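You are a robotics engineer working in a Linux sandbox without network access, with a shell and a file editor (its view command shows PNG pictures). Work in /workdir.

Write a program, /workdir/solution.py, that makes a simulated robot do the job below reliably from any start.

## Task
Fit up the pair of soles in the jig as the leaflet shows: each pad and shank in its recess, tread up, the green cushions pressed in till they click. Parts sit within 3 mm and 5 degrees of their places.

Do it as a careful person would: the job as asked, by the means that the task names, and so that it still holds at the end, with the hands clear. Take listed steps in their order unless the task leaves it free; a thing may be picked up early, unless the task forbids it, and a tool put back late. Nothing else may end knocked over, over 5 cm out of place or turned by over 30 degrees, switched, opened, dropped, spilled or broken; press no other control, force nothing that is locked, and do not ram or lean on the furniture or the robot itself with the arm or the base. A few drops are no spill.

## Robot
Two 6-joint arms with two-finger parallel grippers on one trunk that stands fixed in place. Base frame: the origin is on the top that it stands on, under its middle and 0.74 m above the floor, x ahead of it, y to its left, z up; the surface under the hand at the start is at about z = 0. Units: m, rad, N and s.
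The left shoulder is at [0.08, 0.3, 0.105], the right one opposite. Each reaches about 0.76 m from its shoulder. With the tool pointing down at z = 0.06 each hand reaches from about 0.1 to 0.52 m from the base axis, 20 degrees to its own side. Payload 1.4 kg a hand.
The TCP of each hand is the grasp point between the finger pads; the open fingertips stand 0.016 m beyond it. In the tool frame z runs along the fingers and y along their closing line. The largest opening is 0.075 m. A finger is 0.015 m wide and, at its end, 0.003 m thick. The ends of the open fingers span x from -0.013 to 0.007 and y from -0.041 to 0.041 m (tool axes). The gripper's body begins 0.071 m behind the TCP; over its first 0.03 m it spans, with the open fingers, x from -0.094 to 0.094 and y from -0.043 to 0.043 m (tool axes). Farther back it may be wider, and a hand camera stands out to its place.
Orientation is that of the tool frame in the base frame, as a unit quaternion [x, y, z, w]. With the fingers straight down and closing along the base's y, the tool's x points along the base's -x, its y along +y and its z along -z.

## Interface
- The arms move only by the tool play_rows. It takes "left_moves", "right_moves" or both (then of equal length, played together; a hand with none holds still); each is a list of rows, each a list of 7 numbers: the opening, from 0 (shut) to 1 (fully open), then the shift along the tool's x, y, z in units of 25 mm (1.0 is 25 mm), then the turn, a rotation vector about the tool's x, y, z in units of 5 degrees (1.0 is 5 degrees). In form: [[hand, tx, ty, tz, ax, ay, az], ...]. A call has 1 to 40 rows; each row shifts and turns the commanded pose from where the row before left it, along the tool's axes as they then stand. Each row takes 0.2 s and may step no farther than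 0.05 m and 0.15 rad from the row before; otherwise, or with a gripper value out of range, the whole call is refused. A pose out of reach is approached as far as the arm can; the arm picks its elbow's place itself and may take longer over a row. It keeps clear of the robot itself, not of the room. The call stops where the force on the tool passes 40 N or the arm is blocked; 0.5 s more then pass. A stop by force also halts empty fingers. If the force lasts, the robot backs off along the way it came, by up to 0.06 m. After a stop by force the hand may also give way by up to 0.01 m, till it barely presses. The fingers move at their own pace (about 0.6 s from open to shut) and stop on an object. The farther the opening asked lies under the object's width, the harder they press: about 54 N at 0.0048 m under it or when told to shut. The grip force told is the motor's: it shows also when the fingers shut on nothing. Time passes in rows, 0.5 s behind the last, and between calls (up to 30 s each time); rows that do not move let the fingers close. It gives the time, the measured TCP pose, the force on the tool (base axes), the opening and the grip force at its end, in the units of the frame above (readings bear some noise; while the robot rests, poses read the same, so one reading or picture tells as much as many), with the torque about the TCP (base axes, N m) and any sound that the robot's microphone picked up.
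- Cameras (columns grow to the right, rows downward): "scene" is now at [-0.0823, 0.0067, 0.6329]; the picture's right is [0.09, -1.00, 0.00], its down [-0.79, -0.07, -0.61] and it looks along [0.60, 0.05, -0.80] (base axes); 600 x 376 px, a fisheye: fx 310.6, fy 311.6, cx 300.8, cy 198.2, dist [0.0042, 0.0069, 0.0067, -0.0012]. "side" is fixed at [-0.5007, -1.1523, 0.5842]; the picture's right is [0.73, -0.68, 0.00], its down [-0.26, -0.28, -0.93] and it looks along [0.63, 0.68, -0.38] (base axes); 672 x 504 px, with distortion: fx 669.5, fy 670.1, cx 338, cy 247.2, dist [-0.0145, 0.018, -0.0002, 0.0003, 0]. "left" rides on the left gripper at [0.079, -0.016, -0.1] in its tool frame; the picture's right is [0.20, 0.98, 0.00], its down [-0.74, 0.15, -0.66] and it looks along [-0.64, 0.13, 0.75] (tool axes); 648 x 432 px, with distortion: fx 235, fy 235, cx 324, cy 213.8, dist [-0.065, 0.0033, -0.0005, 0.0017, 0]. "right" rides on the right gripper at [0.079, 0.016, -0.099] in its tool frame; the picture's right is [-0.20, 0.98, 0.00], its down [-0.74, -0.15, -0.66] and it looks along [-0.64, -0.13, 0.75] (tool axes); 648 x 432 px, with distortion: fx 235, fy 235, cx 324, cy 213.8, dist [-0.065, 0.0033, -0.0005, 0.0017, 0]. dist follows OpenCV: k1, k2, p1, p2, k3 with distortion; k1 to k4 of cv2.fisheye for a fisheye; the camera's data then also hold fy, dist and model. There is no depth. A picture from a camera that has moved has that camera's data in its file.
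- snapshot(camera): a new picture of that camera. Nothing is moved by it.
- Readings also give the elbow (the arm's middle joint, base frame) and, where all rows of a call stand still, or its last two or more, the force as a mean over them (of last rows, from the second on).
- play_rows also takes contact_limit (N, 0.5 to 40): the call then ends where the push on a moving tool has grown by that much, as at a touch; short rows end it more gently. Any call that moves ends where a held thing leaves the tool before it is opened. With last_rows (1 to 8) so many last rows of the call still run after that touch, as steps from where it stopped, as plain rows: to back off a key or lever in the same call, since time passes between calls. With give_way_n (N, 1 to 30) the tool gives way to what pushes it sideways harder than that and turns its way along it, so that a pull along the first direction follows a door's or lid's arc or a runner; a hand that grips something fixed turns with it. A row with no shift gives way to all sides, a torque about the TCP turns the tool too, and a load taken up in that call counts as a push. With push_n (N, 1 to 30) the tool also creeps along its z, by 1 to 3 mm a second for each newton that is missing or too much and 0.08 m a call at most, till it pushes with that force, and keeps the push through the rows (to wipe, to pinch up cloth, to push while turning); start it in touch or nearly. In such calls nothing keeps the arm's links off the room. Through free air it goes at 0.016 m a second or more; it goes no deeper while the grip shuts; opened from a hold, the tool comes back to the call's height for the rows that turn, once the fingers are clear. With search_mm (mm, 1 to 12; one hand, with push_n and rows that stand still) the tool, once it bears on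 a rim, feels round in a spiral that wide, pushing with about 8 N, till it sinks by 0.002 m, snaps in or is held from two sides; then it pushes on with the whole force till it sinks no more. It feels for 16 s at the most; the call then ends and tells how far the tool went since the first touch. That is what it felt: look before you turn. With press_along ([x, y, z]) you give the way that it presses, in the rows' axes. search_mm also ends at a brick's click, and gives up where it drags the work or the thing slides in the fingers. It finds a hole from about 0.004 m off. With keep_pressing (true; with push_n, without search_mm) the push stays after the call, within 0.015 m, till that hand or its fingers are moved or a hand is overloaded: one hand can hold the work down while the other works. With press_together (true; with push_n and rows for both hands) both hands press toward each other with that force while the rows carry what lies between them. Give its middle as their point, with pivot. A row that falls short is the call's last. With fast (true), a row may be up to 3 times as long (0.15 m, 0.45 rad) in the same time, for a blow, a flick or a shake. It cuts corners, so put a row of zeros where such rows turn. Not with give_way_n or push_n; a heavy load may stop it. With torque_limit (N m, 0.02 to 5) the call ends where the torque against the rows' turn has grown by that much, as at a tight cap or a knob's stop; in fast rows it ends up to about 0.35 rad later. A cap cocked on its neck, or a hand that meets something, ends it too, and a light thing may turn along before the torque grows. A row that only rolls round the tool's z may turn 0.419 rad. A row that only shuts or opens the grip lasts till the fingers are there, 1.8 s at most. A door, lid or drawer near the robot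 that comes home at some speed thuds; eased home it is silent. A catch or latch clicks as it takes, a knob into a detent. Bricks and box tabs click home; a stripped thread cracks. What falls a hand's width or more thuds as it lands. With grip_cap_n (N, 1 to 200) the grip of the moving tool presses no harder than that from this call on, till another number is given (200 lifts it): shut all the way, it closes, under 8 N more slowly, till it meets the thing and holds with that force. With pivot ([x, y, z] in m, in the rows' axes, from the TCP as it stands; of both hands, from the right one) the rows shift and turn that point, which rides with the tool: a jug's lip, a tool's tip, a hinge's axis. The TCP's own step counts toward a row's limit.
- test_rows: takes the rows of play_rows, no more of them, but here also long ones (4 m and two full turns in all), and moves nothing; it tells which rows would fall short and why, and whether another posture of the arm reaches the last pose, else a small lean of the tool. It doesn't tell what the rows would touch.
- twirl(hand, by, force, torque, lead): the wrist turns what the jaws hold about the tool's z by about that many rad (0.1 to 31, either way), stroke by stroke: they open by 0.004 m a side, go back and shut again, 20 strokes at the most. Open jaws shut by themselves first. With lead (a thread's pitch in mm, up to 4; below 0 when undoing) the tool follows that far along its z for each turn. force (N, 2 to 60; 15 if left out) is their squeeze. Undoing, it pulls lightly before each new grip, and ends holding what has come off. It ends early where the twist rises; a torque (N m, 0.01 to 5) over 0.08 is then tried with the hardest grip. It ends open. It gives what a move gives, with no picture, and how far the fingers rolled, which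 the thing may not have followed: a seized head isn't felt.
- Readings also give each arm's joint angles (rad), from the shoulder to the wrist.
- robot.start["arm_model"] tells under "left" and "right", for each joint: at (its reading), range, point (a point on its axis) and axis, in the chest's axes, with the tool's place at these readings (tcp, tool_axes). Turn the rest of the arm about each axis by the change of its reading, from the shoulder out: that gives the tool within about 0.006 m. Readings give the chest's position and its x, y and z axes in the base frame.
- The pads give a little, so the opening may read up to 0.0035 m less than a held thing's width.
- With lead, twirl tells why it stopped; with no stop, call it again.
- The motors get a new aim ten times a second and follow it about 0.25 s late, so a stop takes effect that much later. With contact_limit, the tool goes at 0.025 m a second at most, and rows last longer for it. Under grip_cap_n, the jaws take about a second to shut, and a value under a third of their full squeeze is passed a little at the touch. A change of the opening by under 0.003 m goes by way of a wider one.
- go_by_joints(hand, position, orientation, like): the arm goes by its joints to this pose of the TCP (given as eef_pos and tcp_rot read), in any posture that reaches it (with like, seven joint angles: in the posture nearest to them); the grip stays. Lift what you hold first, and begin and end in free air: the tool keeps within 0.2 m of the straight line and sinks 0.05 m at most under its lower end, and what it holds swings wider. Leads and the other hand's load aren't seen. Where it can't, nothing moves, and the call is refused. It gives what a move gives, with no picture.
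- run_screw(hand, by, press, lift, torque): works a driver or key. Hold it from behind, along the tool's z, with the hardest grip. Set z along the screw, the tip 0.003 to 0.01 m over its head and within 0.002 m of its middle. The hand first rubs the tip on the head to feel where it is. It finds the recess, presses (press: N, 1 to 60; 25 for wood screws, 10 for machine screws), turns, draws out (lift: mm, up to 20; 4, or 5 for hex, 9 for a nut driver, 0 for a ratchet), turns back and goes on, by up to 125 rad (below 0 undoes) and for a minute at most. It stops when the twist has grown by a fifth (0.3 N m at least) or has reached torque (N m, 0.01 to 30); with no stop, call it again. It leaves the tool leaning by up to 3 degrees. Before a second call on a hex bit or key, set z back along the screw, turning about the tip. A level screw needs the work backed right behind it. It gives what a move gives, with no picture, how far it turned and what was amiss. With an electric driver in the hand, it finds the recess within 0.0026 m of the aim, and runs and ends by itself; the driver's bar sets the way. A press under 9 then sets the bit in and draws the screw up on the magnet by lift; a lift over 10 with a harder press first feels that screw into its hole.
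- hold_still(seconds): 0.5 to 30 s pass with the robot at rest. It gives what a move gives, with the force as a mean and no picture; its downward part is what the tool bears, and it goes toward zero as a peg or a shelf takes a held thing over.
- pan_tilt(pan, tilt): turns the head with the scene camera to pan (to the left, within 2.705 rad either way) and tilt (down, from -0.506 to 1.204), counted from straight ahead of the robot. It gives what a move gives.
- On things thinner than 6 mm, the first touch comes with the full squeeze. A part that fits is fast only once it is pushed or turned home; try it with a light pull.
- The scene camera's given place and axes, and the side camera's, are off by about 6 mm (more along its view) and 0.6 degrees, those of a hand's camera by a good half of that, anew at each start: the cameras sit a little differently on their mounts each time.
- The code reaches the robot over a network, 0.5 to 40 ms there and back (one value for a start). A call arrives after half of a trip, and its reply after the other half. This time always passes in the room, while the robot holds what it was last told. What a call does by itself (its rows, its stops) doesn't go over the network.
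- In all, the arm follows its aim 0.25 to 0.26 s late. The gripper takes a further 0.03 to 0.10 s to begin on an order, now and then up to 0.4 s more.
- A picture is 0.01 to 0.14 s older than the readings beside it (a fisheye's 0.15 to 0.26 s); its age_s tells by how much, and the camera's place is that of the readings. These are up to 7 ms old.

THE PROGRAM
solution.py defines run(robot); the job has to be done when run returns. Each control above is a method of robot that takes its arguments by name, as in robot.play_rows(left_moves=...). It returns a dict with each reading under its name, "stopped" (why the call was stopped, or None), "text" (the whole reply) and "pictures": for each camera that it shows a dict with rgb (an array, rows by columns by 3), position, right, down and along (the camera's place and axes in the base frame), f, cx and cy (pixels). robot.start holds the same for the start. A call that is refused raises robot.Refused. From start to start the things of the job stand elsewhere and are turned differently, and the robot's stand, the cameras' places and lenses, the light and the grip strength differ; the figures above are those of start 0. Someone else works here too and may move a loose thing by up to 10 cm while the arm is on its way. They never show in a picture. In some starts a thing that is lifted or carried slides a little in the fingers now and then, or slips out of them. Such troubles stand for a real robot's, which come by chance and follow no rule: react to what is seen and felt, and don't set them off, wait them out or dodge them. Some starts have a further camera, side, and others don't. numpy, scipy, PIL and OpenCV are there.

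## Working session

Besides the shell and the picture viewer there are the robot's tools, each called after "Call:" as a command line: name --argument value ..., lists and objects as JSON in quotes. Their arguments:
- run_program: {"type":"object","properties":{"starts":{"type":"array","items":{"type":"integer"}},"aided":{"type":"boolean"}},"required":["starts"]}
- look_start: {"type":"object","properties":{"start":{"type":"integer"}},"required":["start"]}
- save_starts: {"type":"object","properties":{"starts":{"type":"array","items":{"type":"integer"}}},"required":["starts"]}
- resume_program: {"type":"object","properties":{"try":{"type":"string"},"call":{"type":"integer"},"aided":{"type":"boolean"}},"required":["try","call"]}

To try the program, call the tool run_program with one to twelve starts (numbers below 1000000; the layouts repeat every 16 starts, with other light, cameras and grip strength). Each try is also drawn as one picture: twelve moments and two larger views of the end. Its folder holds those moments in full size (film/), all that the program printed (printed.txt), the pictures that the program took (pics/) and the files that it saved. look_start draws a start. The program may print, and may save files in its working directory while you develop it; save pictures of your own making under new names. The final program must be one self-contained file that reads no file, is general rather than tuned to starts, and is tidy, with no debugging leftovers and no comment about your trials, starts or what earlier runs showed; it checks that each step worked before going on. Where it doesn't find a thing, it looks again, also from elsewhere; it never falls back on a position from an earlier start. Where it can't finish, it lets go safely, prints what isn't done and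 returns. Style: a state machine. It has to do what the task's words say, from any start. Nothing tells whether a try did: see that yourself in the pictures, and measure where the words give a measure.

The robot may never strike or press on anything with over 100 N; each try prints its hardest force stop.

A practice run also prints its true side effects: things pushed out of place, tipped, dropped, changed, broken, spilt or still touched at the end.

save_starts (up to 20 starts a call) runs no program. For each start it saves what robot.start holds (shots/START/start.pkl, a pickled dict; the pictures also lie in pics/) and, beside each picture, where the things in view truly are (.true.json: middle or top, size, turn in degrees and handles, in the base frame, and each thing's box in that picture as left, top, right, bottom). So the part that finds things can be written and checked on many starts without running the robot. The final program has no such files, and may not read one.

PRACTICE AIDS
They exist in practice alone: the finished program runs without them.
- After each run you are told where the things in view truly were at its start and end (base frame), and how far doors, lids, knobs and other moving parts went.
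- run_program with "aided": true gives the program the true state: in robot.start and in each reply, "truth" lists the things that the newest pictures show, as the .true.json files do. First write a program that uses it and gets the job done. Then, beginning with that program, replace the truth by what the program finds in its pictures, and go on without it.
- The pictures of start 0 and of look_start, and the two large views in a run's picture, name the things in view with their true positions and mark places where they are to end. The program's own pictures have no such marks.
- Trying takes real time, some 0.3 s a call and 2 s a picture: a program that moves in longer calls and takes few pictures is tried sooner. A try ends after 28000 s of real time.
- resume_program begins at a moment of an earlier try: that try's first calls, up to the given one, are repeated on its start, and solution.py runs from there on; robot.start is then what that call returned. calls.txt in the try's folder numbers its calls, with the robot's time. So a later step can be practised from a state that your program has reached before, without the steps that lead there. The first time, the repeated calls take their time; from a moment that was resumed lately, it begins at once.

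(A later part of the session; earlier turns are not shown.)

```bash
cd /workdir; cat src/p2_see.py
```

```text
# ---------------------------------------------------------------------------------------------------- pictures
# Colours as log(R/G), log(B/G) and a range of log brightness, in a picture balanced on the table's green.

PALETTE = {"table": (-0.38, -0.25, -0.9, 0.6), "black": (0, 0, -9, -0.75), "grey": (0, 0, -0.65, 0.1),
           "white": (0, 0, 0.25, 9), "yellow": (0.2, -0.62, -0.3, 9), "blue": (-0.2, 1.0, -9, 9),
           "orange": (0.62, -1.1, -9, 9), "red": (1.2, -0.2, -9, 9), "lime": (-0.65, -1.0, -9, 9)}
TABLE_RGB = 125 * np.exp([-0.38, 0, -0.25])
DARK = ("black", "grey")


def lookalikes(kind):
    """The colours that a kind of part may show; in strong light orange pales to yellow."""
    return DARK if COLOUR[kind] in DARK else ("orange", "yellow") if COLOUR[kind] == "orange" else (COLOUR[kind],)


def sample(image, uv):
    return map_coordinates(image, [uv[..., 1], uv[..., 0]], order=1, mode="nearest")


class View:
    """A picture, the place of its camera, and a mask of the pixels that show something in the way."""

    def __init__(self, picture, place=None):
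        self.lens = picture
        if place is None:
            axes = np.column_stack([picture["right"], picture["down"], picture["along"]])
            place = pose(Rotation.from_matrix(axes).as_matrix(), picture["position"])
        self.place = place
        rgb = cv2.GaussianBlur(np.asarray(picture["rgb"], np.float32), (0, 0), 0.6) + 4
        chroma = np.log(rgb[..., [0, 2]] / rgb[..., 1:2])
        green = (np.abs(chroma - PALETTE["table"][:2]).max(-1) < 0.15) & (rgb[..., 1] > 55)
        self.rgb = rgb * np.float32(TABLE_RGB / np.median(rgb[green], 0)) if green.mean() > 0.02 else rgb
        self.red, self.blue = (np.log(self.rgb[..., k] / self.rgb[..., 1]) for k in (0, 2))
        self.bright = np.log(self.rgb[..., 1] / TABLE_RGB[1])
        self.hidden = np.zeros(self.bright.shape, np.uint8)
        self.distances = {}

    def pixels(self, X):
        """Where points in the camera's frame show in the picture."""
        z = np.maximum(X[..., 2], 1e-4)
        x, y, k = X[..., 0] / z, X[..., 1] / z, self.lens["dist"]
        r2 = x * x + y * y
        if self.lens["model"] == "fisheye":
            r = np.sqrt(r2) + 1e-12
            t = np.arctan(r)
            scale = t * np.polyval([k[3], k[2], k[1], k[0], 1], t * t) / r
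            x, y = x * scale, y * scale
        else:
            r2 = np.minimum(r2, 6.0)
            scale = 1 + r2 * (k[0] + r2 * (k[1] + r2 * k[4]))
            x, y = (x * scale + 2 * k[2] * x * y + k[3] * (r2 + 2 * x * x),
                    y * scale + 2 * k[3] * x * y + k[2] * (r2 + 2 * y * y))
        uv = np.stack([self.lens["f"] * x + self.lens["cx"], self.lens["fy"] * y + self.lens["cy"]], -1) - 0.5
        return np.where(X[..., 2:] > 0.01, np.clip(uv, -3000, 3000), -3000.0)

    def project(self, X):
        return self.pixels(apply(inv(self.place), X))

    def shows(self, uv):
        rows, columns = self.hidden.shape
        u, v = np.clip(uv[..., 0], 0, columns - 1), np.clip(uv[..., 1], 0, rows - 1)
        inside = (u > 3) & (u < columns - 4) & (v > 3) & (v < rows - 4)
        return inside & (self.hidden[np.int32(v + 0.5), np.int32(u + 0.5)] == 0)

    def hide(self, X, margin):
        """Masks the convex hull of points in the room, with a margin in pixels."""
        X = apply(inv(self.place), X.reshape(-1, 3))
        X = X[X[:, 2] > 0.012]
        if len(X) > 2:
            hull = cv2.convexHull(np.int32(self.pixels(X) + 0.5))
            cv2.fillConvexPoly(self.hidden, hull, 1)
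            cv2.polylines(self.hidden, [hull], True, 1, int(2 * margin))

    def hide_hand(self, tool, width, margin):
        for side in (-1, 1):
            corners = apply(tool, finger_corners(width, side))
            for k in range(len(corners) - 1):
                self.hide(corners[k:k + 2], margin)
        for y in np.arange(-0.07, 0.06, 0.02):
            body = itertools.product((-0.03, 0.014), (y, y + 0.02), (-0.061, -0.15))
            self.hide(apply(tool, np.array(list(body))), margin + 3)

    def colour_distance(self, names):
        for name in set(names) - set(self.distances):
            red, blue, low, high = PALETTE[name]
            if name == "table":
                near = np.float32((np.hypot(self.red - red, self.blue - blue) < 0.25) & (self.bright > -0.5))
                weight = cv2.blur(near, (41, 41)) + 0.02
                red, blue = ((cv2.blur(near * plane, (41, 41)) + 0.02 * usual) / weight
                             for plane, usual in ((self.red, red), (self.blue, blue)))
            shade = 0.6 * (self.bright - np.clip(self.bright, low, high))
            self.distances[name] = np.sqrt((self.red - red) ** 2 + (self.blue - blue) ** 2 + shade ** 2)
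        return np.min([self.distances[name] for name in names], 0)

    def likeness(self, names, rivals=None):
        """For each pixel, from -1 to 1: how much nearer its colour is to the named ones than to their rivals."""
        own = self.colour_distance(names)
        other = self.colour_distance([name for name in rivals or PALETTE if name not in names])
        return np.float32((other - own) / (other + own + 1e-6))

    def part_field(self, kind, on_sole=False):
        """A picture that falls at the edge of a kind of part, toward what it lies on: the table or a sole."""
        if COLOUR[kind] in DARK:
            red, green, blue = np.moveaxis(self.rgb, -1, 0)
            if on_sole:
                return -4 * np.log(cv2.morphologyEx(red + 20, cv2.MORPH_CLOSE, np.ones((7, 7))))
            greenness = cv2.GaussianBlur(green - (red + blue) / 2, (0, 0), 0.7)
            around = cv2.blur(cv2.dilate(cv2.blur(greenness, (3, 3)), np.ones((9, 9))), (7, 7))
            return np.clip(1 - 2 * greenness / np.maximum(around, 10), -1, 1)
        names = lookalikes(kind)
        rivals = [name for name in PALETTE if name not in names] if on_sole else ["table"]
        return cv2.GaussianBlur(sharpened(self.likeness(names, rivals)), (0, 0), 0.6)

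    def from_above(self, field, grid):
        """A field of this picture on a grid of points in the room; 0 where the picture does not show them."""
        uv = self.project(grid)
        values = cv2.remap(field, np.float32(uv[..., 0]), np.float32(uv[..., 1]), cv2.INTER_LINEAR)
        return np.where(self.shows(uv), values, 0).astype(np.float32)

    def edges(self, field, M, reach, X, N):
        """The steepest fall of a field along the normals N of points X, on a thing at M in the camera's frame."""
        uv = self.pixels(apply(M, X))
        tangent = self.pixels(apply(M, X + 1e-4 * np.cross(UP, N))) - uv
        normal = tangent[:, ::-1] * [1, -1] / (norm(tangent)[:, None] + 1e-12)
        normal *= np.sign(np.sum(normal * (self.pixels(apply(M, X + 1e-4 * N)) - uv), 1))[:, None]
        offsets = np.arange(-reach - 1.5, reach + 1.51, 0.5)
        profile = sample(field, uv[:, None] + offsets[None, :, None] * normal[:, None])
        fall = profile[:, :-4] - profile[:, 4:]
        k, i = np.argmax(fall[:, 1:-1], 1) + 1, np.arange(len(X))
        before, peak, after = fall[i, k - 1], fall[i, k], fall[i, k + 1]
        shift = offsets[k + 2] + 0.25 * (before - after) / np.minimum(before - 2 * peak + after, -1e-6)
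        is_peak = (peak >= before) & (peak >= after)
        found = uv + np.where(is_peak, shift, 0)[:, None] * normal
        return found, normal, np.where(is_peak, peak, 0), self.shows(uv) & self.shows(found)


class Fit:
    """The pose of a thing whose edges were matched in a view, moving it only in the ways that `freedom` allows."""

    def __init__(self, view, field, T, edges, reaches, freedom, contrast):
        freedom = np.asarray(freedom, float)
        free = np.eye(6)[freedom > 0]
        M, moved = inv(view.place) @ T, np.zeros(len(free))
        self.support, self.seen, self.information = 0.0, 0.0, np.zeros((6, 6))
        for reach in reaches:
            X, N = edges(inv(M)[:3, 3]) if callable(edges) else edges
            found, normal, strength, shown = view.edges(field, M, reach, X, N)
            used = shown & (strength > contrast)
            self.seen = shown.mean()
            if used.sum() < 12:
                self.support = 0.0
                break
            X, found, normal = X[used], found[used], normal[used]
            for _ in range(2):
                miss, J = jacobian(lambda v: np.sum((view.pixels(apply(M @ step(v @ free), X)) - found) * normal, 1),
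                                   len(free))
                weight = 1 / (1 + (miss / max(0.5, reach / 4)) ** 2)
                H, prior = J.T @ (J * weight[:, None]), np.diag(freedom[freedom > 0] ** -2.0)
                change = -np.linalg.solve(H + prior, J.T @ (weight * miss) + prior @ moved)
                M, moved = M @ step(change @ free), moved + change
            self.support = np.sum(1 / (1 + (miss + J @ change) ** 2)) / shown.sum()
            self.information = free.T @ H @ free
        self.pose = view.place @ M


ON_PLANE = (0.05, 0.05, 0, 0, 0, 1.0)
IN_SPACE = (0.02, 0.02, 0.02, 0.1, 0.1, 0.1)


class Grid:
    """Evenly spaced points over a rectangle of the table; rows run along x and columns along y."""

    def __init__(self, low, high, spacing):
        self.low, self.spacing = np.array(low, float), spacing
        self.xy = np.stack(np.meshgrid(*(np.arange(a, b, spacing) for a, b in zip(low, high)), indexing="ij"), -1)

    def at(self, z):
        return np.dstack([self.xy, np.full(self.xy.shape[:2], z)])

    def stencil(self, layers, radius, yaw):
        """A template of filled outlines, each with its value, turned by yaw; its weights sum to 1."""
        half = int(radius / self.spacing) + 1
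        image = np.zeros((2 * half + 1,) * 2, np.float32)
        for points, value in layers:
            corners = (points @ rz(yaw)[:2, :2].T)[:, ::-1] / self.spacing + half
            cv2.fillPoly(image, [np.int32(corners * 16)], value, shift=4)
        return image / np.abs(image).sum()

    def match(self, fields, layers, radius, yaws):
        """The best score and pose of templates on fields seen from above."""
        best = (-1.0, None)
        for yaw in yaws:
            score = sum(cv2.filter2D(field, -1, self.stencil(layer, radius, yaw), borderType=cv2.BORDER_CONSTANT)
                        for field, layer in zip(fields, layers)) / len(fields)
            k = np.unravel_index(np.argmax(score), score.shape)
            if score[k] > best[0]:
                best = (float(score[k]), flat(*self.xy[k], 0, yaw))
        return best


def box(half, grow=0.0):
    return np.array([[-1, -1], [1, -1], [1, 1], [-1, 1]]) * (np.asarray(half) + grow)


def sharpened(field):
    return np.clip(3 * field, -1, 1)


def spot_jig(view, grid):
    plate = view.from_above(sharpened(view.likeness(DARK)), grid.at(JIG_TOP))
    shade = view.from_above(view.bright, grid.at(JIG_TOP))
    on_plate = np.float32(plate > 0)
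    mean = cv2.blur(shade * on_plate, (21, 21)) / (cv2.blur(on_plate, (21, 21)) + 1e-3)
    relief = np.clip(10 * (shade - mean), -1, 1) * on_plate
    pockets = [(SHAPES["midsole", m].recess + [m * POCKET_X, 0], -1) for m in (1, -1)]
    layers = [[(box(JIG_HALF, 0.025), -1), (box(JIG_HALF), 1)], [(box(JIG_HALF), 1)] + pockets]
    return grid.match([plate, relief], layers, 0.24, np.radians(np.arange(0, 360, 4)))


def spot_midsole(view, mirror, z=0.0):
    """The best match for one midsole among the patches of its recesses' yellow: its score and pose."""
    pale, yellow = (sharpened(view.likeness(names)) for names in (["white", "yellow"], ["yellow"]))
    rim, height = SHAPES["midsole", mirror].outline, z + MIDSOLE_HEIGHT - 0.002
    recesses = [(SHAPES[kind, mirror].recess + SHAPES[kind, mirror].seat[:2, 3], 1) for kind in PARTS]
    layers = [[(rim.grown(0.02), -1), (rim.grown(0.008), 0), (rim.points, 1)], [(rim.points, -1)] + recesses]

    def match(middle, half, spacing, yaws):
        grid = Grid(middle - half, middle + half, spacing)
        return grid.match([view.from_above(field, grid.at(height)) for field in (pale, yellow)], layers, 0.16, yaws)

    table = Grid((0, -0.95), (0.7, 0.85), 0.004)
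    patches = cv2.morphologyEx(np.uint8(view.from_above(yellow, table.at(height)) > 0), cv2.MORPH_OPEN, np.ones((3, 3)))
    count, labels, stats, _ = cv2.connectedComponentsWithStats(cv2.dilate(patches, np.ones((7, 7))))
    best = (0.0, np.eye(4))
    for k in 1 + np.argsort(-stats[1:, 4])[:4]:
        if stats[k, 4] * table.spacing ** 2 > 0.005:
            _, T = match(table.xy[labels == k].mean(0), 0.22, 0.006, np.radians(np.arange(0, 360, 6)))
            found = match(T[:2, 3], 0.17, 0.003, heading(T) + np.radians(np.arange(-4, 5, 1)))
            best = max(best, found, key=lambda pair: pair[0])
    return best[0], raised(best[1], z)


def spot_parts(view, grid, z=0.005):
    """Patches of a part's colour and size that lie on the table's green, as (kind, x and y) pairs."""
    points = grid.at(z)
    table = view.from_above(view.likeness(["table"]), points)
    shade = view.from_above(view.bright, points)
    spots = []
    for kind in ("cushion", "toe pad", "inner pad", "outer pad", "shank"):
        field = view.likeness(lookalikes(kind))
        mask = cv2.morphologyEx(np.uint8(view.from_above(field, points) > 0), cv2.MORPH_OPEN, np.ones((3, 3)))
        count, labels, stats, _ = cv2.connectedComponentsWithStats(mask)
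        for k in range(1, count):
            if not 3e-4 < stats[k, 4] * grid.spacing ** 2 < 5e-3 or max(stats[k, 2:4]) * grid.spacing > 0.11:
                continue
            patch = np.uint8(labels == k)
            near, far = (cv2.dilate(patch, np.ones((2 * int(d / grid.spacing) + 1,) * 2)) for d in (0.008, 0.02))
            ring = table[far > near]
            if np.sum(ring > 0) > 0.55 * np.sum(ring != 0) > 0.15 * len(ring):
                around = np.median(shade[(far > near) & (table > 0)])
                black = kind == "shank" and np.percentile(shade[patch > 0], 70) - around < -0.55
                spots.append(("heel pad" if black else kind, grid.xy[patch > 0].mean(0)))
    return spots


def spot_leaflet(view, jig):
    """The pose of the middle of the leaflet's front foot, with y leading away from the jig; None if not seen."""
    grid = Grid((-0.45, JIG_HALF[1] + 0.012), (0.45, JIG_HALF[1] + 0.16), 0.003)
    paper = view.from_above(view.likeness(DARK + ("white",)), apply(jig, grid.at(0.0))) > 0
    paper = cv2.morphologyEx(np.uint8(paper), cv2.MORPH_CLOSE, np.ones((7, 7)))
    paper = cv2.morphologyEx(paper, cv2.MORPH_OPEN, np.ones((25, 13)))
    count, labels, stats, _ = cv2.connectedComponentsWithStats(paper)
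    if count < 2:
        return None
    sheet = labels == 1 + np.argmax(stats[1:, 4])
    rows = np.flatnonzero(sheet.any(1))
    foot = grid.xy[rows, np.argmax(sheet[rows], 1)]
    foot = foot[foot[:, 1] < np.percentile(foot[:, 1], 50) + 0.025]
    if np.ptp(foot[:, 0]) < LEAFLET_HALF:
        return None
    slope, offset = np.polyfit(foot[:, 0], foot[:, 1], 1)
    middle = (foot[:, 0].min() + foot[:, 0].max()) / 2
    return jig @ flat(middle, offset + slope * middle, 0, np.arctan(slope))


def fit_midsole(view, mirror, T, reaches, freedom, recesses=PARTS):
    return Fit(view, view.rgb.min(-1), T, midsole_edges(mirror, recesses), reaches, freedom, 10)


def fit_part(view, shape, T, reaches, freedom, field=None):
    field = view.part_field(shape.kind) if field is None else field
    freedom = np.array(freedom) * [1, 1, 1, 1, 1, shape.kind != "cushion"]
    return Fit(view, field, T, shape.silhouette, reaches, freedom, 0.3)


def identify_part(view, kind, xy, z=0.0):
    """The best fitting shape and fit for a patch of a kind's colour, over all turns and all parts of that colour."""
    field = view.part_field(kind, z > 0)
    shapes = [SHAPES[other, mirror] for other in PARTS if lookalikes(other) == lookalikes(kind)
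              for mirror in ((1, -1) if other in HANDED else (1,))]
    yaws = [0.0] if kind == "cushion" else np.radians(np.arange(0, 360, 24))
    reach = max(3, int(0.006 * view.lens["f"] / norm(view.place[:3, 3] - [*xy, z])))
    fits = [(shape, fit_part(view, shape, flat(*xy, z, yaw), (reach, reach, 3), ON_PLANE, field))
            for shape in shapes for yaw in yaws]
    fits.sort(key=lambda pair: -pair[1].support * pair[1].seen)
    fits = [(shape, fit_part(view, shape, fit.pose, (3, 2), ON_PLANE, field)) for shape, fit in fits[:6]]
    return max(fits, key=lambda pair: pair[1].support * (1 + pair[1].seen))


def misfit(view, shape, seat):
    """How far a part's edge strays from where it would be in its recess, and how much of that edge is in sight."""
    M = inv(view.place) @ seat
    eye = inv(M)[:3, 3]
    X, N = shape.silhouette(eye, RECESS_DEPTH)
    uv = view.pixels(apply(M, X))
    reach = max(3, int(0.006 * view.lens["f"] / norm(eye)))
    found, normal, strength, shown = view.edges(view.part_field(shape.kind, True), M, reach, X, N)
    scale = np.maximum(np.sum((view.pixels(apply(M, X + 1e-3 * N)) - uv) * normal, 1) / 1e-3, 1)
    stray = np.where(strength > 0.3, np.abs(np.sum((found - uv) * normal, 1)) / scale, 0.006) * shown
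    return median_filter(stray, 9, mode="wrap").max(), shown.mean()
```

```bash
cd /workdir; cat src/p3_arm.py
```

```text
# ---------------------------------------------------------------------------------------------------- the room

# Points that bound the gripper's body and its camera, in the tool's frame.
BODY = np.array([[x, s * y, z] for s in (-1, 1) for x, y, z in [
    (-0.094, 0.043, -0.071), (-0.04, 0.052, -0.068), (0.012, 0.052, -0.065), (0.098, 0.035, -0.086),
    (0.113, 0.035, -0.103), (0.08, 0.035, -0.135), (-0.094, 0.04, -0.13), (-0.085, 0.035, -0.2)]])
WALL_X, TABLE_HALF, BASE_PLATE_HALF, TRAVEL_HEIGHT = 0.755, 0.72, (0.04, 0.105), 0.06


class Setback(Exception):
    """A step did not work; the state machine decides how to go on."""


def hand_points(width):
    return np.vstack([finger_corners(width, side)[[0, 3, 4]].reshape(-1, 3) for side in (-1, 1)] + [BODY])


class Room:
    """The things that stand too tall to be passed over."""

    def __init__(self):
        self.jig = None
        self.leaflet = None

    def clearance(self, X):
        """How far the nearest of some points is from the wall, the leaflet, the head's mast and the arms' bases."""
        gaps = [WALL_X - X[:, 0], norm(X[:, :2]) - np.where(X[:, 2] < 0.08, 0.055, 0.04)]
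        gaps += [np.maximum(norm(X[:, :2] - base[:2]) - 0.045, X[:, 2] - 0.15) for base in BASE.values()]
        if self.leaflet is not None:
            x, y, z = apply(inv(self.leaflet), X).T
            gaps.append(np.max([np.abs(x) - LEAFLET_HALF - 0.01, LEAFLET_LEAN * z - y, z - 0.27], 0))
        return np.min(gaps)


# ------------------------------------------------------------------------------------------------------ an arm
# What parts an arm's readings from its true pose: joint offsets, the seats of its base and of its camera, sag under
# load and backlash. These are the usual values and their spreads; Calibration finds the actual ones.

OFFSET, FOOT, SEAT, SAG, LASH = (slice(k, k + 6) for k in range(0, 30, 6))
MODEL_USUAL = np.r_[np.zeros(10), -0.012, np.zeros(7),
                    0, 0.0008, 0.0014, 0.007, 0.011, 0, 0.0034, 0.0012, 0.0007, 0.0008, 0.002, 0.002]
MODEL_SPREAD = np.r_[0.015, 0.015, 0.015, 0.06, 0.045, 0.045, 0.02, 0.02, 0.02, 0.008, 0.012, 0,
                     0.003, 0.003, 0.006, 0.006, 0.006, 0.006,
                     0, 0.0005, 0.0006, 0.004, 0.005, 0, 0.0007, 0.0003, 0.0003, 0.0005, 0.0008, 0.0008]
JOINT_NOISE = 0.001
JOINT_STIFFNESS = np.array([130, 130, 130, 10, 10, 10])
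HOME, REST_YAW = np.array([0, 0.44, 1.29, 1.42, 0, 0]), 1.35


class Arm:
    """Moves one arm to true poses, making up for its reading errors and its joints' friction."""

    def __init__(self, robot, hand, room):
        self.robot, self.hand, self.room = robot, hand, room
        self.model = MODEL_USUAL.copy()
        self.friction = np.array([0.0065, 0.007, 0.017, 0.014, 0.014, 0.015])
        self.u, self.side, self.clicks = None, np.zeros(6), 0
        self.read(robot.start)
        self.aim = self.u.copy()
        self.opening = float(np.clip(self.width / FULL_OPENING, 0, 1))
        self.load = np.zeros((0, 3))

    # What the readings mean.

    def read(self, reply):
        s, q = SIDE[self.hand], reply[self.hand + "_joint angles"]
        u = np.array([-s * q[0], q[1], q[3], q[4], s * (q[5] - np.pi / 2), -s * q[6]])
        miss, J = jacobian(lambda d: forward(self.hand, u + d)[:3, 3] - reply[self.hand + "_eef_pos"], 6)
        u -= J.T @ np.linalg.solve(J @ J.T + 0.03 * np.eye(3), miss)
        if self.u is not None:
            lash, lag = np.maximum(self.model[LASH], 0.0005), self.aim - u
            pushed = (np.abs(u - self.u) > 0.02) & (np.abs(lag) > 0.003)
            self.side = np.where(pushed, np.sign(lag), np.clip(self.side + (u - self.u) / lash, -1, 1))
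        self.u, self.width, self.reply = u, reply[self.hand + "_gripper_width"], reply

    def joints(self, u, side, model):
        return u + model[OFFSET] + model[SAG] * gravity_torques(self.hand, u) - model[LASH] * side

    def foot(self, model=None):
        """The motion that takes the arm from where it is read to stand to where it stands."""
        T = step((self.model if model is None else model)[FOOT])
        T[:3, 3] += BASE[self.hand] - T[:3, :3] @ BASE[self.hand]
        return T

    def tool_at(self, q, model=None):
        return self.foot(model) @ forward(self.hand, q)

    def camera_on(self, tool, model=None):
        return tool @ CAMERA_MOUNT[self.hand] @ step((self.model if model is None else model)[SEAT])

    @property
    def q(self):
        """The true joint angles."""
        return self.joints(self.u, self.side, self.model)

    @property
    def tool(self):
        return self.tool_at(self.q)

    def reading_for(self, q, side=0.0):
        return 2 * q - self.joints(q, side, self.model)

    def solve(self, T):
        """True joint angles for a true tool pose; None where the arm cannot take it."""
        q = inverse(self.hand, inv(self.foot()) @ T)
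        return q if q is not None and self.slack(q) >= 0 else None

    def slack(self, q):
        """How far the nearest joint is from its limit."""
        return np.minimum(q - self.model[OFFSET] - JOINT_MIN, JOINT_MAX + self.model[OFFSET] - q).min()

    def reach(self, T):
        q = self.solve(T)
        if q is None:
            raise Setback(f"a pose is out of the {self.hand} arm's reach")
        return q

    def look(self, margin=4):
        tool = self.tool
        view = View(self.robot.snapshot(camera=self.hand)["pictures"][self.hand], self.camera_on(tool))
        view.hide_hand(tool, self.width, margin)
        keep(self, view)  #DEV
        return view

    # Where it may go.

    def points(self, T, width=None):
        return apply(T, np.vstack([hand_points(self.opening * FULL_OPENING if width is None else width), self.load]))

    def clearance(self, q, width=None):
        """The least distance of the hand and its load from tall things, the arm's upper link and the other arm."""
        X = self.points(self.tool_at(q), width)
        shoulder, elbow = apply(self.foot(), np.array(links(self.hand, q)[:2]))
        along = np.clip((X - shoulder) @ (elbow - shoulder) / UPPER_ARM ** 2, 0, 1)
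        return min(self.room.clearance(X), norm(X - shoulder - along[:, None] * (elbow - shoulder)).min() - 0.035,
                   norm(X[:, :2] - BASE[self.hand][:2] * [1, -1]).min() - 0.055)

    def lowest(self, q):
        return self.points(self.tool_at(q))[:, 2].min()

    def lifted(self, q, height):
        """Joint angles near q with which nothing of the hand hangs lower than a height."""
        q = q.copy()
        for _ in range(6):
            short = height - self.lowest(q)
            if short < 0.001:
                break
            higher = inverse(self.hand, raised(forward(self.hand, q), short))
            q = q - [0, short / 0.5, 0, 0, 0, 0] if higher is None else higher
            q = np.clip(q, JOINT_MIN + self.model[OFFSET], JOINT_MAX + self.model[OFFSET])
        return q

    def leg(self, a, b, height):
        way = gap(forward(self.hand, a), forward(self.hand, a + (b - a) / 20)) * 20
        count = int(max(norm(b - a) / 0.13, norm(way[3:]) / 0.12, norm(way[:3]) / 0.038)) + 1
        return [self.lifted(a + (b - a) * k / count, height) for k in range(1, count)] + [b]

    def route(self, goal, height=TRAVEL_HEIGHT):
        """A path of joint angles to a goal that keeps clear of the room; None if there is none."""
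        start = self.q
        height = min(height, self.lowest(goal))
        margin = min(0.02, self.clearance(start) - 0.003, self.clearance(goal) - 0.003)
        middle = (start + goal) / 2

        def drawn_in(q, roll):
            return self.lifted(np.array([q[0], 0.45, 1.85, 1.0, 0, roll]), height)

        for stops in ([], [drawn_in(middle, middle[5])], [drawn_in(start, start[5]), drawn_in(goal, goal[5])],
                      [drawn_in(start, start[5]), drawn_in(middle, 0), drawn_in(goal, goal[5])]):
            corners = [start] + stops + [goal]
            path = [q for a, b in zip(corners, corners[1:]) for q in self.leg(a, b, height)]
            if all(self.clearance(q) > margin for q in path):
                return path
        return None

    # Moving.

    def drag(self, q, direction):
        """How far the aim has to lead the joints for them to move in a direction."""
        load = np.abs(gravity_torques(self.hand, q))
        return direction * (self.friction + [0, 0.0019 * load[1], 0, 0, 0, 0]) - load * [0, 0.0003, 0.0008, 0.005, 0, 0]

    def rows(self, aims, openings=None):
        """Rows that take the commanded pose through a list of aims, split where a step would be too long."""
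        rows, last = [], self.aim
        for aim, opening in zip(aims, openings or [self.opening] * len(aims)):
            count = 1
            while True:
                poses = [forward(self.hand, last + (aim - last) * k / count) for k in range(count + 1)]
                steps = [gap(A, B) for A, B in zip(poses, poses[1:])]
                if all(norm(s[:3]) < 0.048 and norm(s[3:]) < 0.145 for s in steps):
                    break
                count += 1
            rows += [[float(opening), *map(float, s[:3] / 0.025), *map(float, s[3:] / np.radians(5))] for s in steps]
            last = aim
        return rows

    def play(self, aims, openings=None):
        aims = [np.clip(aim, JOINT_MIN - 0.03, JOINT_MAX + 0.03) for aim in aims]
        rows = self.rows(aims, openings)
        before = (self.hand, TAG[0], self.u, self.aim, aims[-4:], len(aims))  #DEV
        for k in range(0, len(rows), 40):
            reply = self.robot.play_rows(**{self.hand + "_moves": rows[k:k + 40]})
            note(self, reply)  #DEV
            self.clicks += any(sound in reply["text"].partition("heard:")[2] for sound in ("snap", "click"))
            if reply["stopped"] or "out of reach" in reply["text"]:
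                self.take_over(reply)
                raise Setback(f"the {self.hand} arm fell short: {reply['stopped'] or 'out of reach'}")
        self.aim, self.opening = aims[-1], rows[-1][0]
        self.read(reply)
        record(before + (self.u, reply[self.hand + "_ft_force"]))  #DEV
        return reply

    def take_over(self, reply):
        """Goes by the joints to a pose a little higher, because a stop leaves the commanded pose unknown."""
        self.read(reply)
        aim = self.aim = self.u.copy()
        higher = inverse(self.hand, raised(forward(self.hand, aim), 0.025))
        aim = np.clip(aim - [0, 0.04, 0, 0, 0, 0] if higher is None else higher, JOINT_MIN, JOINT_MAX)
        T = forward(self.hand, aim)
        log("take over", self.u, aim)  #DEV
        reply = self.robot.go_by_joints(hand=self.hand, position=T[:3, 3].tolist(), like=reply[self.hand + "_joint angles"],
                                        orientation=Rotation.from_matrix(T[:3, :3]).as_quat().tolist())
        note(self, reply)  #DEV
        self.aim = aim
        self.read(reply)
        log("   now", self.u - aim)  #DEV

    def aims_along(self, path):
        aims, last, direction = [], self.q, self.side
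        for q in path:
            direction = np.where(np.abs(q - last) > 0.0005, np.sign(q - last), direction)
            aims.append(self.reading_for(q, direction) + self.drag(q, direction))
            last = q
        return aims

    def pushing(self, T, force):
        """The joint angles to aim at for the tool to stay at a pose while it pushes with a force."""
        q = self.reach(T)
        J = jacobian(lambda d: apply(self.tool_at(q + d), TIP * UP), 6)[1]
        return q + J.T @ force / JOINT_STIFFNESS

    def follow(self, path):
        """Runs along a path of true joint angles, slowing toward its end."""
        before = path[-2] if len(path) > 1 else self.q
        if np.abs(path[-1] - before).max() > 0.03:
            path = path[:-1] + [before + (path[-1] - before) * k for k in (0.6, 0.9, 1.0)]
        return self.play(self.aims_along(path))

    def travel(self, goal, height=TRAVEL_HEIGHT):
        if self.lowest(self.q) < height - 0.015:
            self.follow(self.leg(self.q, self.lifted(self.q, height), 0.0))
        path = self.route(goal, height)
        if path is None:
            raise Setback(f"no free path for the {self.hand} arm")
        self.follow(path)

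    def line(self, T, pace=0.015):
        """True joint angles along the straight way to a pose."""
        start = self.tool
        way = gap(start, T)
        count = int(max(norm(way[:3]) / pace, norm(way[3:]) / 0.08)) + 1
        path = [self.solve(start @ step(way * k / count)) for k in range(1, count)]
        return [q for q in path if q is not None] + [self.reach(T)]

    def glide(self, T, pace=0.015):
        return self.follow(self.line(T, pace))

    def settle(self, T, across=0.001, height=0.0007, turn=0.006, tries=6):
        """Brings the tool to a pose by short corrections; tells whether it came within the tolerances."""
        scale = np.array([across, across, height, 0.012, 0.012, turn])
        extra = np.zeros((2, 6))
        for attempt in range(tries + 1):
            q, axes = self.q, np.kron(np.eye(2), T[:3, :3]) / scale[:, None]
            miss, J = jacobian(lambda d: axes @ gap(T, self.tool_at(q + d)), 6)
            log("   settle", (miss * scale * 1e3).round(1))  #DEV
            if np.abs(miss).max() < 1 or attempt == tries:
                return bool(np.abs(miss).max() < 1)
            change = self.fewest_joints(miss, J)
            way = np.sign(change)
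            slack = way * np.where(way > 0, extra[0], extra[1])
            moving = self.reading_for(q + change, way) + self.drag(q, way) + slack
            resting = self.u + np.clip(self.aim - self.u, self.drag(q, -0.6), self.drag(q, 0.6))
            self.play([np.where(way != 0, moving, resting)])
            short = (q + change - self.q) * way
            extra += [way > 0, way < 0] * np.clip(np.where(short > 0.8 * np.abs(change), short + 0.001, short), -0.004, 0.004)

    @staticmethod
    def fewest_joints(miss, J):
        """The joint changes that best remove an error, given that each joint that moves also errs a little."""
        def outcome(chosen):
            change = np.zeros(6)
            change[chosen] = -np.linalg.lstsq(J[:, chosen], miss, rcond=None)[0]
            return np.sum((miss + J @ change) ** 2) + 0.0012 ** 2 * np.sum(J[:, chosen] ** 2), change
        choices = [list(c) for n in range(1, 7) for c in itertools.combinations(range(6), n)]
        return min(map(outcome, choices), key=lambda pair: pair[0])[1]

    def grip(self, width):
        return self.play([self.aim], [float(np.clip(width / FULL_OPENING, 0, 1))])

    def rest(self, yaw=REST_YAW):
        """Folds the arm and turns it to its own side."""
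        self.travel(np.array([yaw * SIDE[self.hand], 0.0, 1.65, 1.3, 0, 0]), 0.1)

    def park(self):
        """Turns the arm to the back, where it hides the least of the table from the head."""
        self.rest(2.3)
        self.travel(np.array([2.3 * SIDE[self.hand], 0.45, 1.25, 1.35, 0, 0]), 0.1)


# ------------------------------------------------------------------------------------------------- calibration

class Calibration:
    """A Kalman filter over both arms' models and the jig's place, fed with the hand cameras' views of the jig."""

    def __init__(self, arms, room):
        self.arms, self.room = arms, room
        self.slots = {hand: np.r_[30 * k:30 * k + 30, 60:63] for k, hand in enumerate(arms)}
        self.state = np.r_[MODEL_USUAL, MODEL_USUAL, room.jig[:2, 3], heading(room.jig)]
        self.covariance = np.diag(np.r_[MODEL_SPREAD, MODEL_SPREAD, 0.02, 0.02, 0.04] ** 2)
        self.random = np.random.default_rng(0)
        for arm in arms.values():
            self.update(arm, lambda x, arm=arm: (arm.tool_at(arm.joints(HOME, 0, x), x)
                                                 - forward(arm.hand, HOME))[:3, 3], np.eye(3) * 0.004 ** 2)

    def update(self, arm, miss, noise):
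        """Takes in a measurement: `miss` of the arm's part of the state is zero but for noise."""
        slot, state = self.slots[arm.hand], self.state
        for _ in range(3):
            value, J = jacobian(lambda d: miss(state[slot] + d), 33)
            H = np.zeros((len(value), 63))
            H[:, slot] = J
            spread = H @ self.covariance @ H.T + noise
            surprise = value + H @ (self.state - state)
            gain = self.covariance @ H.T @ np.linalg.inv(spread)
            state = self.state - gain @ surprise
        log("   surprise %.1f" % (surprise @ np.linalg.solve(spread, surprise)))  #DEV
        if surprise @ np.linalg.solve(spread, surprise) > 80:
            return False
        self.state, self.covariance = state, self.covariance - gain @ spread @ gain.T
        for hand, each in self.arms.items():
            each.model = state[self.slots[hand]][:30]
        self.room.jig = flat(state[60], state[61], 0, state[62])
        return True

    @staticmethod
    def jig_in_camera(arm, u, side, x):
        return inv(arm.camera_on(arm.tool_at(arm.joints(u, side, x), x), x)) @ flat(x[30], x[31], 0, x[32])

    def sensitivity(self, arm, u, side):
        x = self.state[self.slots[arm.hand]]
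        M = self.jig_in_camera(arm, u, side, x)
        return jacobian(lambda d: gap(M, self.jig_in_camera(arm, u, side, x + d)), 33)[1]

    def doubt(self, arm):
        slot = self.slots[arm.hand]
        return self.covariance[np.ix_(slot, slot)]

    def search(self, view, spread):
        """The jig's pose in a view, among random poses around the expected one, drawn ever closer to the best."""
        rim, inward = (a[::3] for a in pocket_edges())
        border = Outline(box(JIG_HALF), 0.015)
        pale, dark = rim - 0.005 * inward, rim + 0.007 * inward
        inside, outside = (at_height(border.grown(d), JIG_TOP) for d in (-0.007, 0.012))
        shade = cv2.GaussianBlur(view.bright, (0, 0), 1.5)
        plate = cv2.GaussianBlur(sharpened(view.likeness(DARK)), (0, 0), 2.5)

        def contrast(field, Ms, high, low, scale):
            a, b = (view.pixels(X @ Ms[:, :3, :3].transpose(0, 2, 1) + Ms[:, None, :3, 3]) for X in (high, low))
            steps = np.clip((sample(field, a) - sample(field, b)) / scale, -1, 1)
            return np.mean(steps * (view.shows(a) & view.shows(b)), 1)

        M, mean = inv(view.place) @ self.room.jig, np.zeros(6)
        for count in (1500, 600, 400, 400, 400):
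            draws = self.random.multivariate_normal(mean, spread, count, check_valid="ignore")
            Ms = np.array([M @ step(d) for d in draws])
            score = contrast(shade, Ms, pale, dark, 0.2) + 0.5 * contrast(plate, Ms, inside, outside, 2.0)
            best = draws[np.argsort(score)[-20:]]
            mean, spread = best.mean(0), np.cov(best.T) + 0.1 * spread
        return view.place @ M @ step(mean)

    def observe(self, arm):
        """Takes a picture of the jig and learns from it; tells whether that worked."""
        view, u, side = arm.look(8), arm.u, arm.side
        J = self.sensitivity(arm, u, side)
        jitter = JOINT_NOISE ** 2 * J[:, OFFSET] @ J[:, OFFSET].T
        spread = J @ self.doubt(arm) @ J.T + jitter
        guess = self.search(view, 2 * spread) if np.trace(spread[:3, :3]) > 0.002 ** 2 else self.room.jig
        fit = Fit(view, view.rgb[..., 0], guess, pocket_edges(), (7, 5, 3, 2, 2), IN_SPACE, 4)
        log("   jig fit", round(fit.support, 2), round(fit.seen, 2), (gap(self.room.jig, fit.pose) * 1e3).round(1))  #DEV
        if fit.support < 0.6 or fit.seen < 0.2:
            return False
        M = inv(view.place) @ fit.pose
        noise = np.linalg.inv(fit.information + np.eye(6)) + jitter + np.diag([2e-4] * 3 + [7e-4] * 3) ** 2
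        return self.update(arm, lambda x: gap(M, self.jig_in_camera(arm, u, side, x)), noise)

    def viewpoints(self, arm, count=120):
        """Random postures from which the hand camera sees most of the jig's pockets."""
        rim, found = pocket_edges()[0][::8], []
        for _ in range(40000):
            draw = self.random.uniform
            place = BASE[arm.hand] * [1, 1, 0] + rz(draw(-1.5, 1.5)) @ [draw(0.15, 0.58), 0, draw(0.07, 0.2)]
            if norm(place - self.room.jig[:3, 3]) > 0.42:
                continue
            T = pose(rotmat([*self.random.normal(0, 0.35, 2), 0]) @ rz(draw(-np.pi, np.pi)) @ DOWN, place)
            x, y, z = apply(inv(arm.camera_on(T)) @ self.room.jig, rim).T
            in_sight = (np.abs(x) < 1.3 * z) & (y > -0.85 * z) & (y < np.where(np.abs(x) < 0.6 * z, 0.0, 0.5) * z)
            q = arm.solve(T) if in_sight.mean() > 0.6 else None
            if q is not None and arm.clearance(q) > 0.04 and arm.lowest(q) > 0.06:
                found.append(q)
                if len(found) == count:
                    break
        return found

    def interest(self, arm):
        """Weights on the state whose product with its covariance is the mean square error of work on the table."""
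        x, rows = self.state[self.slots[arm.hand]], []
        for yaw, (shoulder, elbow), roll in itertools.product((-0.7, 0.3), ((0.3, 2.3), (1.0, 1.1)), (-1.5, 0, 1.5)):
            u = np.array([yaw * SIDE[arm.hand], shoulder, elbow, np.pi - shoulder - elbow, 0, roll])
            T = arm.tool_at(arm.joints(u, 0, x), x)
            J = jacobian(lambda d: gap(T, arm.tool_at(arm.joints(u, 0, x + d), x + d)), 33)[1]
            rows.append(J[2:5] * [[1], [0.1], [0.1]])
        rows.append(np.eye(33)[12:14])
        rows = np.vstack(rows)
        return rows.T @ rows / 12

    def calibrate(self, arm, views=12):
        """Visits the viewpoints that tell most, until the arm is known well enough."""
        postures, interest = self.viewpoints(arm), self.interest(arm)
        Js = [self.sensitivity(arm, q, 0) for q in postures]
        learnt = 0
        for _ in range(2 * views):
            doubt = self.doubt(arm)
            log("  doubt %.2f mm" % (1e3 * np.sqrt(np.trace(interest @ doubt))))  #DEV
            if learnt >= views or not postures:
                break
            height = 0.06 if learnt > 1 else 0.1

            def worth(k):
                J = Js[k]
                noise = JOINT_NOISE ** 2 * J[:, OFFSET] @ J[:, OFFSET].T + np.diag([4e-4] * 3 + [2e-3] * 3) ** 2
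                gain = np.trace(interest @ doubt @ J.T @ np.linalg.solve(J @ doubt @ J.T + noise, J @ doubt))
                return gain * (arm.lowest(postures[k]) > height) / (3 + np.abs(postures[k] - arm.q).max())

            best = max(range(len(postures)), key=worth)
            Js.pop(best)
            path = arm.route(postures.pop(best), height + 0.01)
            if path is not None:
                arm.follow(path)
                learnt += self.observe(arm)
        return learnt >= views // 2
```

```bash
cd /workdir; cat src/p4_plan.py; cat src/d0_head.py src/e8.py
```

```text
# ---------------------------------------------------------------------------------------------------- planning

GRIP_HEIGHT = 0.0043


class Thing:
    """An item on the table or the jig. Its shape is None until a close look has told how it lies."""

    def __init__(self, kind, T, shape=None):
        self.kind, self.pose, self.shape = kind, T, shape
        self.moves, self.presses, self.clicked = 0, 0, False

    @property
    def xy(self):
        return self.pose[:2, 3]

    @property
    def top(self):
        return self.pose[:3, 3] + SHAPES[self.kind, 1].height * UP

    @property
    def on_table(self):
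        return self.pose[2, 3] < 0.006

    def footprint(self):
        if self.shape is None:
            angles = np.arange(16) * np.pi / 8
            return self.xy + (SHAPES[self.kind, 1].radius + 0.005) * np.column_stack([np.cos(angles), np.sin(angles)])
        return apply(self.pose, at_height(self.shape.outline.points, 0))[:, :2]


class Relief:
    """A map of how high things stand on the table."""

    def __init__(self, room, arms, things):
        self.room, self.low, self.spacing = room, np.array([-0.2, -1.1]), 0.002
        self.heights = np.zeros((550, 1100), np.float32)
        areas = [(apply(room.jig, at_height(box(JIG_HALF), 0))[:, :2], JIG_TOP)]
        areas += [(apply(arm.foot(), BASE[arm.hand])[:2] + box(BASE_PLATE_HALF), 0.02) for arm in arms.values()]
        areas += [(thing.footprint(), thing.top[2]) for thing in things]
        for points, height in sorted(areas, key=lambda area: area[1]):
            cv2.fillPoly(self.heights, [np.int32(16 * (points - self.low)[:, ::-1] / self.spacing)], height, shift=4)
        self.padded = cv2.dilate(self.heights, np.ones((3, 3)))
        self.distances = cv2.distanceTransform(np.uint8(self.heights == 0), cv2.DIST_L2, 5) * self.spacing

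    def cells(self, X):
        index = np.int32((X[..., :2] - self.low) / self.spacing + 0.5)
        return np.clip(index[..., 0], 0, 549), np.clip(index[..., 1], 0, 1099)

    def headroom(self, X):
        return np.min(X[:, 2] - self.padded[self.cells(X)])

    def space(self, X):
        """How far points are from anything else on the table and from its ends."""
        sideways = TABLE_HALF - np.abs(X[:, 1] - self.room.jig[1, 3])
        return min(self.distances[self.cells(X)].min(), self.room.clearance(X), sideways.min(), X[:, 0].min())

    def free_places(self, shape, start, goal):
        """Poses on the table with room around an item, those nearest to the way between two points first."""
        rim = at_height(np.vstack([shape.outline.points[::4], 0.5 * shape.outline.points[::8]]), 0)
        spots = Grid((0.14, -0.7), (0.53, 0.71), 0.02).at(0.0).reshape(-1, 3)
        for spot in spots[np.argsort(norm(spots[:, :2] - start) + norm(spots[:, :2] - goal))]:
            if self.space(spot[None]) > 0.04:
                for yaw in np.radians(np.arange(0, 360, 20)):
                    T = flat(*spot, yaw)
                    if self.space(apply(T, rim)) > 0.018:
                        yield T


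def hover(tool, height):
    """A tool pose drawn back by a height, partly along the fingers."""
    way = UP - tool[:3, 2]
    return pose(tool[:3, :3], tool[:3, 3] + height * way / way[2])


def awkwardness(arm, tool, width, least_height=0.035):
    """How awkward it is to come down to a tool pose; infinite where it cannot be done."""
    q = arm.solve(tool)
    if q is None or arm.slack(q) < 0.04 or arm.solve(hover(tool, 0.035)) is None:
        return np.inf
    clearance = arm.clearance(q, width)
    if apply(tool, BODY)[:, 2].min() < least_height or clearance < 0.015:
        return np.inf
    return 0.02 / arm.slack(q) + 0.1 * abs(q[5]) + max(0.0, 1.0 - q[2]) + max(0.0, 0.04 - clearance) / 0.02


class Grasp:
    """One way for an arm to hold an item: the tool's pose in the item's frame."""

    def __init__(self, arm, shape, grip, flip, tilt, spare):
        point, angle, self.width = grip
        self.arm, self.shape, self.tilt = arm, shape, tilt
        R = rz(angle - np.pi / 2 + flip) @ ry(tilt) @ DOWN
        rim = FINGER_RIM @ R.T
        height = 0.0125 if shape.kind == "midsole" else GRIP_HEIGHT
        touching = rim[rim[:, 2] - rim[:, 2].min() < shape.height - height]
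        middle = (touching.min(0) + touching.max(0)) / 2
        self.tool = pose(R, np.array([*point, height]) - [*middle[:2], rim[:, 2].min()])
        self.opening = min(self.width + spare, FULL_OPENING)
        self.points = np.vstack([finger_points(self.opening - 0.004), finger_points(self.opening + 0.002), BODY])

    def strain(self, T, relief=None):
        """How awkward the grasp is with the item at a pose; infinite where it cannot be done."""
        tool = T @ self.tool
        strain = awkwardness(self.arm, tool, self.opening, 0.03 + T[2, 3])
        if np.isfinite(strain) and relief is not None and relief.headroom(apply(tool, self.points)) < 0.0005:
            return np.inf
        return strain + 2 * abs(self.tilt)

    def strain_in_place(self, place):
        strain = self.strain(place) if abs(self.tilt) < 0.4 else np.inf
        if self.shape.kind == "midsole" or not np.isfinite(strain):
            return strain
        leads = rank_leads(self.arm, self.shape, inv(self.tool), self.width, place)
        return strain + (0.004 - leads[0][0]) / 0.002 if leads else np.inf


def grasps(arms, thing):
    spare = 0.02 if thing.on_table or thing.kind == "midsole" else 0.01
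    return [Grasp(arm, thing.shape, grip, flip, tilt, spare) for tilt in np.radians([0, -10, 10, -20, 20, -30, 30, -40])
            for grip in thing.shape.grips for arm in arms.values() for flip in (0, np.pi)]


def rank_leads(arm, shape, held, width, place):
    """Well-spaced bearings along which a held part can go corner first into its recess, best first, with their merits.

    A bearing is the better, the more leeway its corner has, the deeper the fingertips let it dip, and the less
    leverage it has to turn the part in the fingers.
    """
    tool = inv(held)
    tips = apply(tool, finger_points(width))
    options, ranked = [], []
    for lead, leeway in shape.leeways.items():
        stages = [shape.leaning(lead, LEAN, forward, height) for forward, height in
                  ((-BACK_OFF, 0), (-BACK_OFF, 0.017), (0.004, 0))]
        shallow = max(0.0, RECESS_DEPTH - apply(stages[0], tips)[:, 2].min())
        merit = leeway - 1.5 * shallow - 0.06 * abs(apply(held, shape.corner(lead))[0])
        postures = (arm.solve(place @ T @ tool) for T in stages)
        if merit > 0 and all(q is not None and arm.slack(q) > 0.01 and arm.clearance(q, width) > 0.008 for q in postures):
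            options.append((merit, lead))
    for merit, lead in sorted(options, reverse=True):
        if all(abs(wrap(lead - other)) > 0.7 for _, other in ranked):
            ranked.append((merit, lead))
    return ranked


def plan_move(arms, thing, place, relief):
    """A grasp and a pose to take a thing to: its place if one grasp will do, else a free spot on the way."""
    every = grasps(arms, thing)
    at_start = {g: g.strain(thing.pose, relief) for g in every}
    first = sorted((g for g in every if np.isfinite(at_start[g])), key=at_start.get)
    if not first:
        return None, None
    at_place = {g: g.strain_in_place(place) for g in every}
    second = sorted((g for g in every if np.isfinite(at_place[g])), key=at_place.get)
    if not second:
        raise Setback(f"neither arm can put the {thing.shape.name} in its place")
    good = [g for g in second if at_place[g] < at_place[second[0]] + 1 + thing.moves]
    direct = [g for g in good if g in first and g.arm.solve(thing.pose @ g.tool)[2] > 0.9]
    if direct and (thing.on_table or thing.kind == "midsole"):
        return min(direct, key=lambda g: at_start[g] + at_place[g]), place
    options = []
    for T in relief.free_places(thing.shape, thing.xy, place[:2, 3]):
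        onward = min(g.strain(T, relief) + at_place[g] for g in good[:4])
        if np.isfinite(onward):
            grasp = min(first[:8], key=lambda g: g.strain(T, relief) + at_start[g])
            cost = grasp.strain(T, relief) + at_start[grasp] + onward
            if np.isfinite(cost):
                options.append((cost, grasp, T))
        if len(options) == 80:
            break
    return min(options, key=lambda option: option[0])[1:] if options else (None, None)


def fingertips_on(arm, point, tilt, roll=0.0, swivel=0.0):
    """The tool's pose with the shut fingertips on a point, slanting away from the arm's base by a tilt."""
    x, y = point[:2] - BASE[arm.hand][:2]
    R = rz(np.arctan2(y, x) + swivel) @ ry(-tilt) @ DOWN @ rz(roll)
    return pose(R, point - TIP * R[:, 2])


def plan_drag(arms, thing, relief):
    """An arm, its tool's pose on top of a thing, and a shift that drags the thing to where it can be gripped."""
    rim, every = at_height(thing.footprint(), thing.pose[2, 3]), grasps(arms, thing)
    points = np.vstack([finger_points(0.0), BODY])

    def cost(arm, tool):
        free = relief.headroom(apply(tool, points)) > 0.002
        return awkwardness(arm, tool, 0.0, 0.012) + np.arccos(-tool[2, 2]) if free else np.inf

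    touches = [(arm, fingertips_on(arm, thing.top, tilt, roll, swivel)) for arm in arms.values()
               for tilt in (0.19, -0.2, 0.4, 0.55, 0.65, 0.75, 0.85, 0.95) for roll in (0, 0.8, -0.8, 1.57, -1.57)
               for swivel in (0, 0.35, -0.35)]
    touches = sorted(((cost(*touch), *touch) for touch in touches), key=lambda touch: touch[0])[:30]
    options = [(np.inf,)]
    for bearing, distance in itertools.product(np.radians(np.arange(0, 360, 15)), (0.05, 0.09, 0.13, 0.17, 0.21)):
        shift = distance * rz(bearing)[:, 0]
        space = min(relief.space(rim + shift * d / distance) for d in np.arange(0.02, distance + 0.02, 0.02))
        onward = min(g.strain(flat(*shift) @ thing.pose, relief) for g in every) if space > 0 else np.inf
        if np.isfinite(onward):
            options += [(first + max(cost(arm, flat(*(k * shift)) @ tool) for k in (0.33, 0.67, 1)) + onward
                         + 0.005 / space + 5 * distance, arm, tool, shift) for first, arm, tool in touches if first < np.inf]
    best = min(options, key=lambda option: option[0])
    if not np.isfinite(best[0]):
        raise Setback(f"neither arm can get at the {thing.shape.name}")
    return best[1:]


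def viewpoints(arms, target, distance):
    """Arms and joint angles with which a hand camera has a clear view of a point, best first, each from another side."""
    options, ranked = [], []
    for arm, tilt, roll, aside, farther in itertools.product(arms.values(), (0, 0.25, 0.5, 0.7, -0.25, -0.5),
                                                             (0, 0.8, -0.8, 1.6, -1.6), (0, 0.5, -0.5), (1, 1.25, 1.55)):
        R, ray = fingertips_on(arm, target, tilt, roll)[:3, :3], np.array([aside, -0.38, 1])
        T = pose(R, target - R @ apply(CAMERA_MOUNT[arm.hand], ray * distance * farther / norm(ray)))
        q = arm.solve(T)
        if q is not None and arm.clearance(q, FULL_OPENING) > 0.025 and arm.lowest(q) > max(0.055, target[2] + 0.025):
            eye = arm.camera_on(T)[:3, 3] - target
            cost = 10 * norm(eye) + 2 * norm(eye[:2]) / eye[2] + 0.5 * abs(aside) + 0.3 * np.abs(q - arm.q).max()
            options.append((cost + 0.1 * abs(roll) + max(0.0, 1.3 - q[2]), eye, arm, q))
    for _, eye, arm, q in sorted(options, key=lambda option: option[0]):
        if all(norm(eye - other) > 0.4 * distance for other, _, _ in ranked):
            ranked.append((eye, arm, q))
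    return [(arm, q) for _, arm, q in ranked]


import pickle, time as _time
KEPT = []; STEPS = []; TAG = [""]; CLOCK = [0.0]; TRUTH = {}
np.set_printoptions(precision=4, suppress=True, linewidth=200)
def log(*a):
    with open("log.txt", "a") as f: print("[%6.1f]" % CLOCK[0], *a, file=f)
def keep(arm, view):
    d = dict(tag=TAG[0], lens={k: v for k, v in view.lens.items() if k != "rgb"}, png=cv2.imencode(".png", np.asarray(view.lens["rgb"]))[1], place=view.place, clock=CLOCK[0])
    if arm is not None: d.update(hand=arm.hand, u=arm.u, side=arm.side, aim=arm.aim, model=arm.model, width=arm.width, tool=arm.tool)
    d["truth"] = TRUTH.get("last")
    with open("kept.pkl", "ab") as f: pickle.dump(d, f)
    KEPT.append(1); log("   pic", len(KEPT) - 1, TAG[0])
def note(arm, reply):
    CLOCK[0] = reply["clock"]
    extra = [l for l in reply["text"].split("\n") if l.strip() and not l.startswith(("clock", "left_", "right_", "chest", "head")) and "joints allow" not in l]
    if reply["stopped"] or extra: log("!!", reply["stopped"], extra)
import io, os
CALLS = [0]
class Counting:
    def __init__(self, robot): self._r = robot; self.start = robot.start; self.Refused = robot.Refused
    def __getattr__(self, name):
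        f = getattr(self._r, name)
        def g(**kw):
            CALLS[0] += 1
            r = f(**kw)
            if "clock" in r: CLOCK[0] = r["clock"]
            if "truth" in r: TRUTH["last"] = r["truth"]
            return r
        return g
def _cls(name): return globals()[name]
class _P(pickle.Pickler):
    def persistent_id(self, o):
        if isinstance(o, Counting): return ("robot",)
        if isinstance(o, Shape): return ("shape", o.kind, o.mirror)
        if isinstance(o, type) and globals().get(o.__name__) is o: return ("class", o.__name__)
        if isinstance(o, dict) and "pictures" in o: return ("reply", {k: v for k, v in o.items() if k != "pictures"})
    def reducer_override(self, o):
        if not isinstance(o, type) and globals().get(type(o).__name__) is type(o): return (object.__new__, (type(o),), o.__dict__)
        return NotImplemented
class _U(pickle.Unpickler):
    def persistent_load(self, p):
        return self.robot if p[0] == "robot" else SHAPES[p[1], p[2]] if p[0] == "shape" else p[1] if p[0] == "reply" else globals()[p[1]]
def checkpoint(job, state):
    os.makedirs("ck", exist_ok=True)
    with open("ck/%d.pkl" % CALLS[0], "wb") as f: _P(f, 4).dump((job, state))
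    TAG[0] = state; log("CK", CALLS[0], state, job.thing and (job.thing.shape.name if job.thing.shape else job.thing.kind))
def restore(robot, run, call):
    with open("/workdir/runs/%s/ck/%d.pkl" % (run, call), "rb") as f:
        u = _U(f); u.robot = robot; CALLS[0] = call
        return u.load()
def record(x):
    with open("moves.pkl", "ab") as f: pickle.dump(x, f)
def tru(kind, xy):
    T = [t for t in TRUTH.get("last", []) if kind.split()[-1] in t["name"]]
    if not T: return None
    t = min(T, key=lambda t: norm(np.array(t["centre"][:2]) - xy)); return t["centre"], t["yaw"], t["tilt"], t["foot_top_z"]
def run(robot):
    robot = Counting(robot)
    if RESUME:
        job, state = restore(robot, *RESUME)
        fresh = Job(robot)
        for k, v in fresh.__dict__.items(): job.__dict__.setdefault(k, v)
        for t in job.loose + list(job.seated.values()): [t.__dict__.setdefault(k, v) for k, v in Thing("shank", None).__dict__.items()]
        if job.head_seat is not None: job.calibrated = True
        job.run("plan" if state == "pick" else state)
    else:
        Job(robot).run()
```

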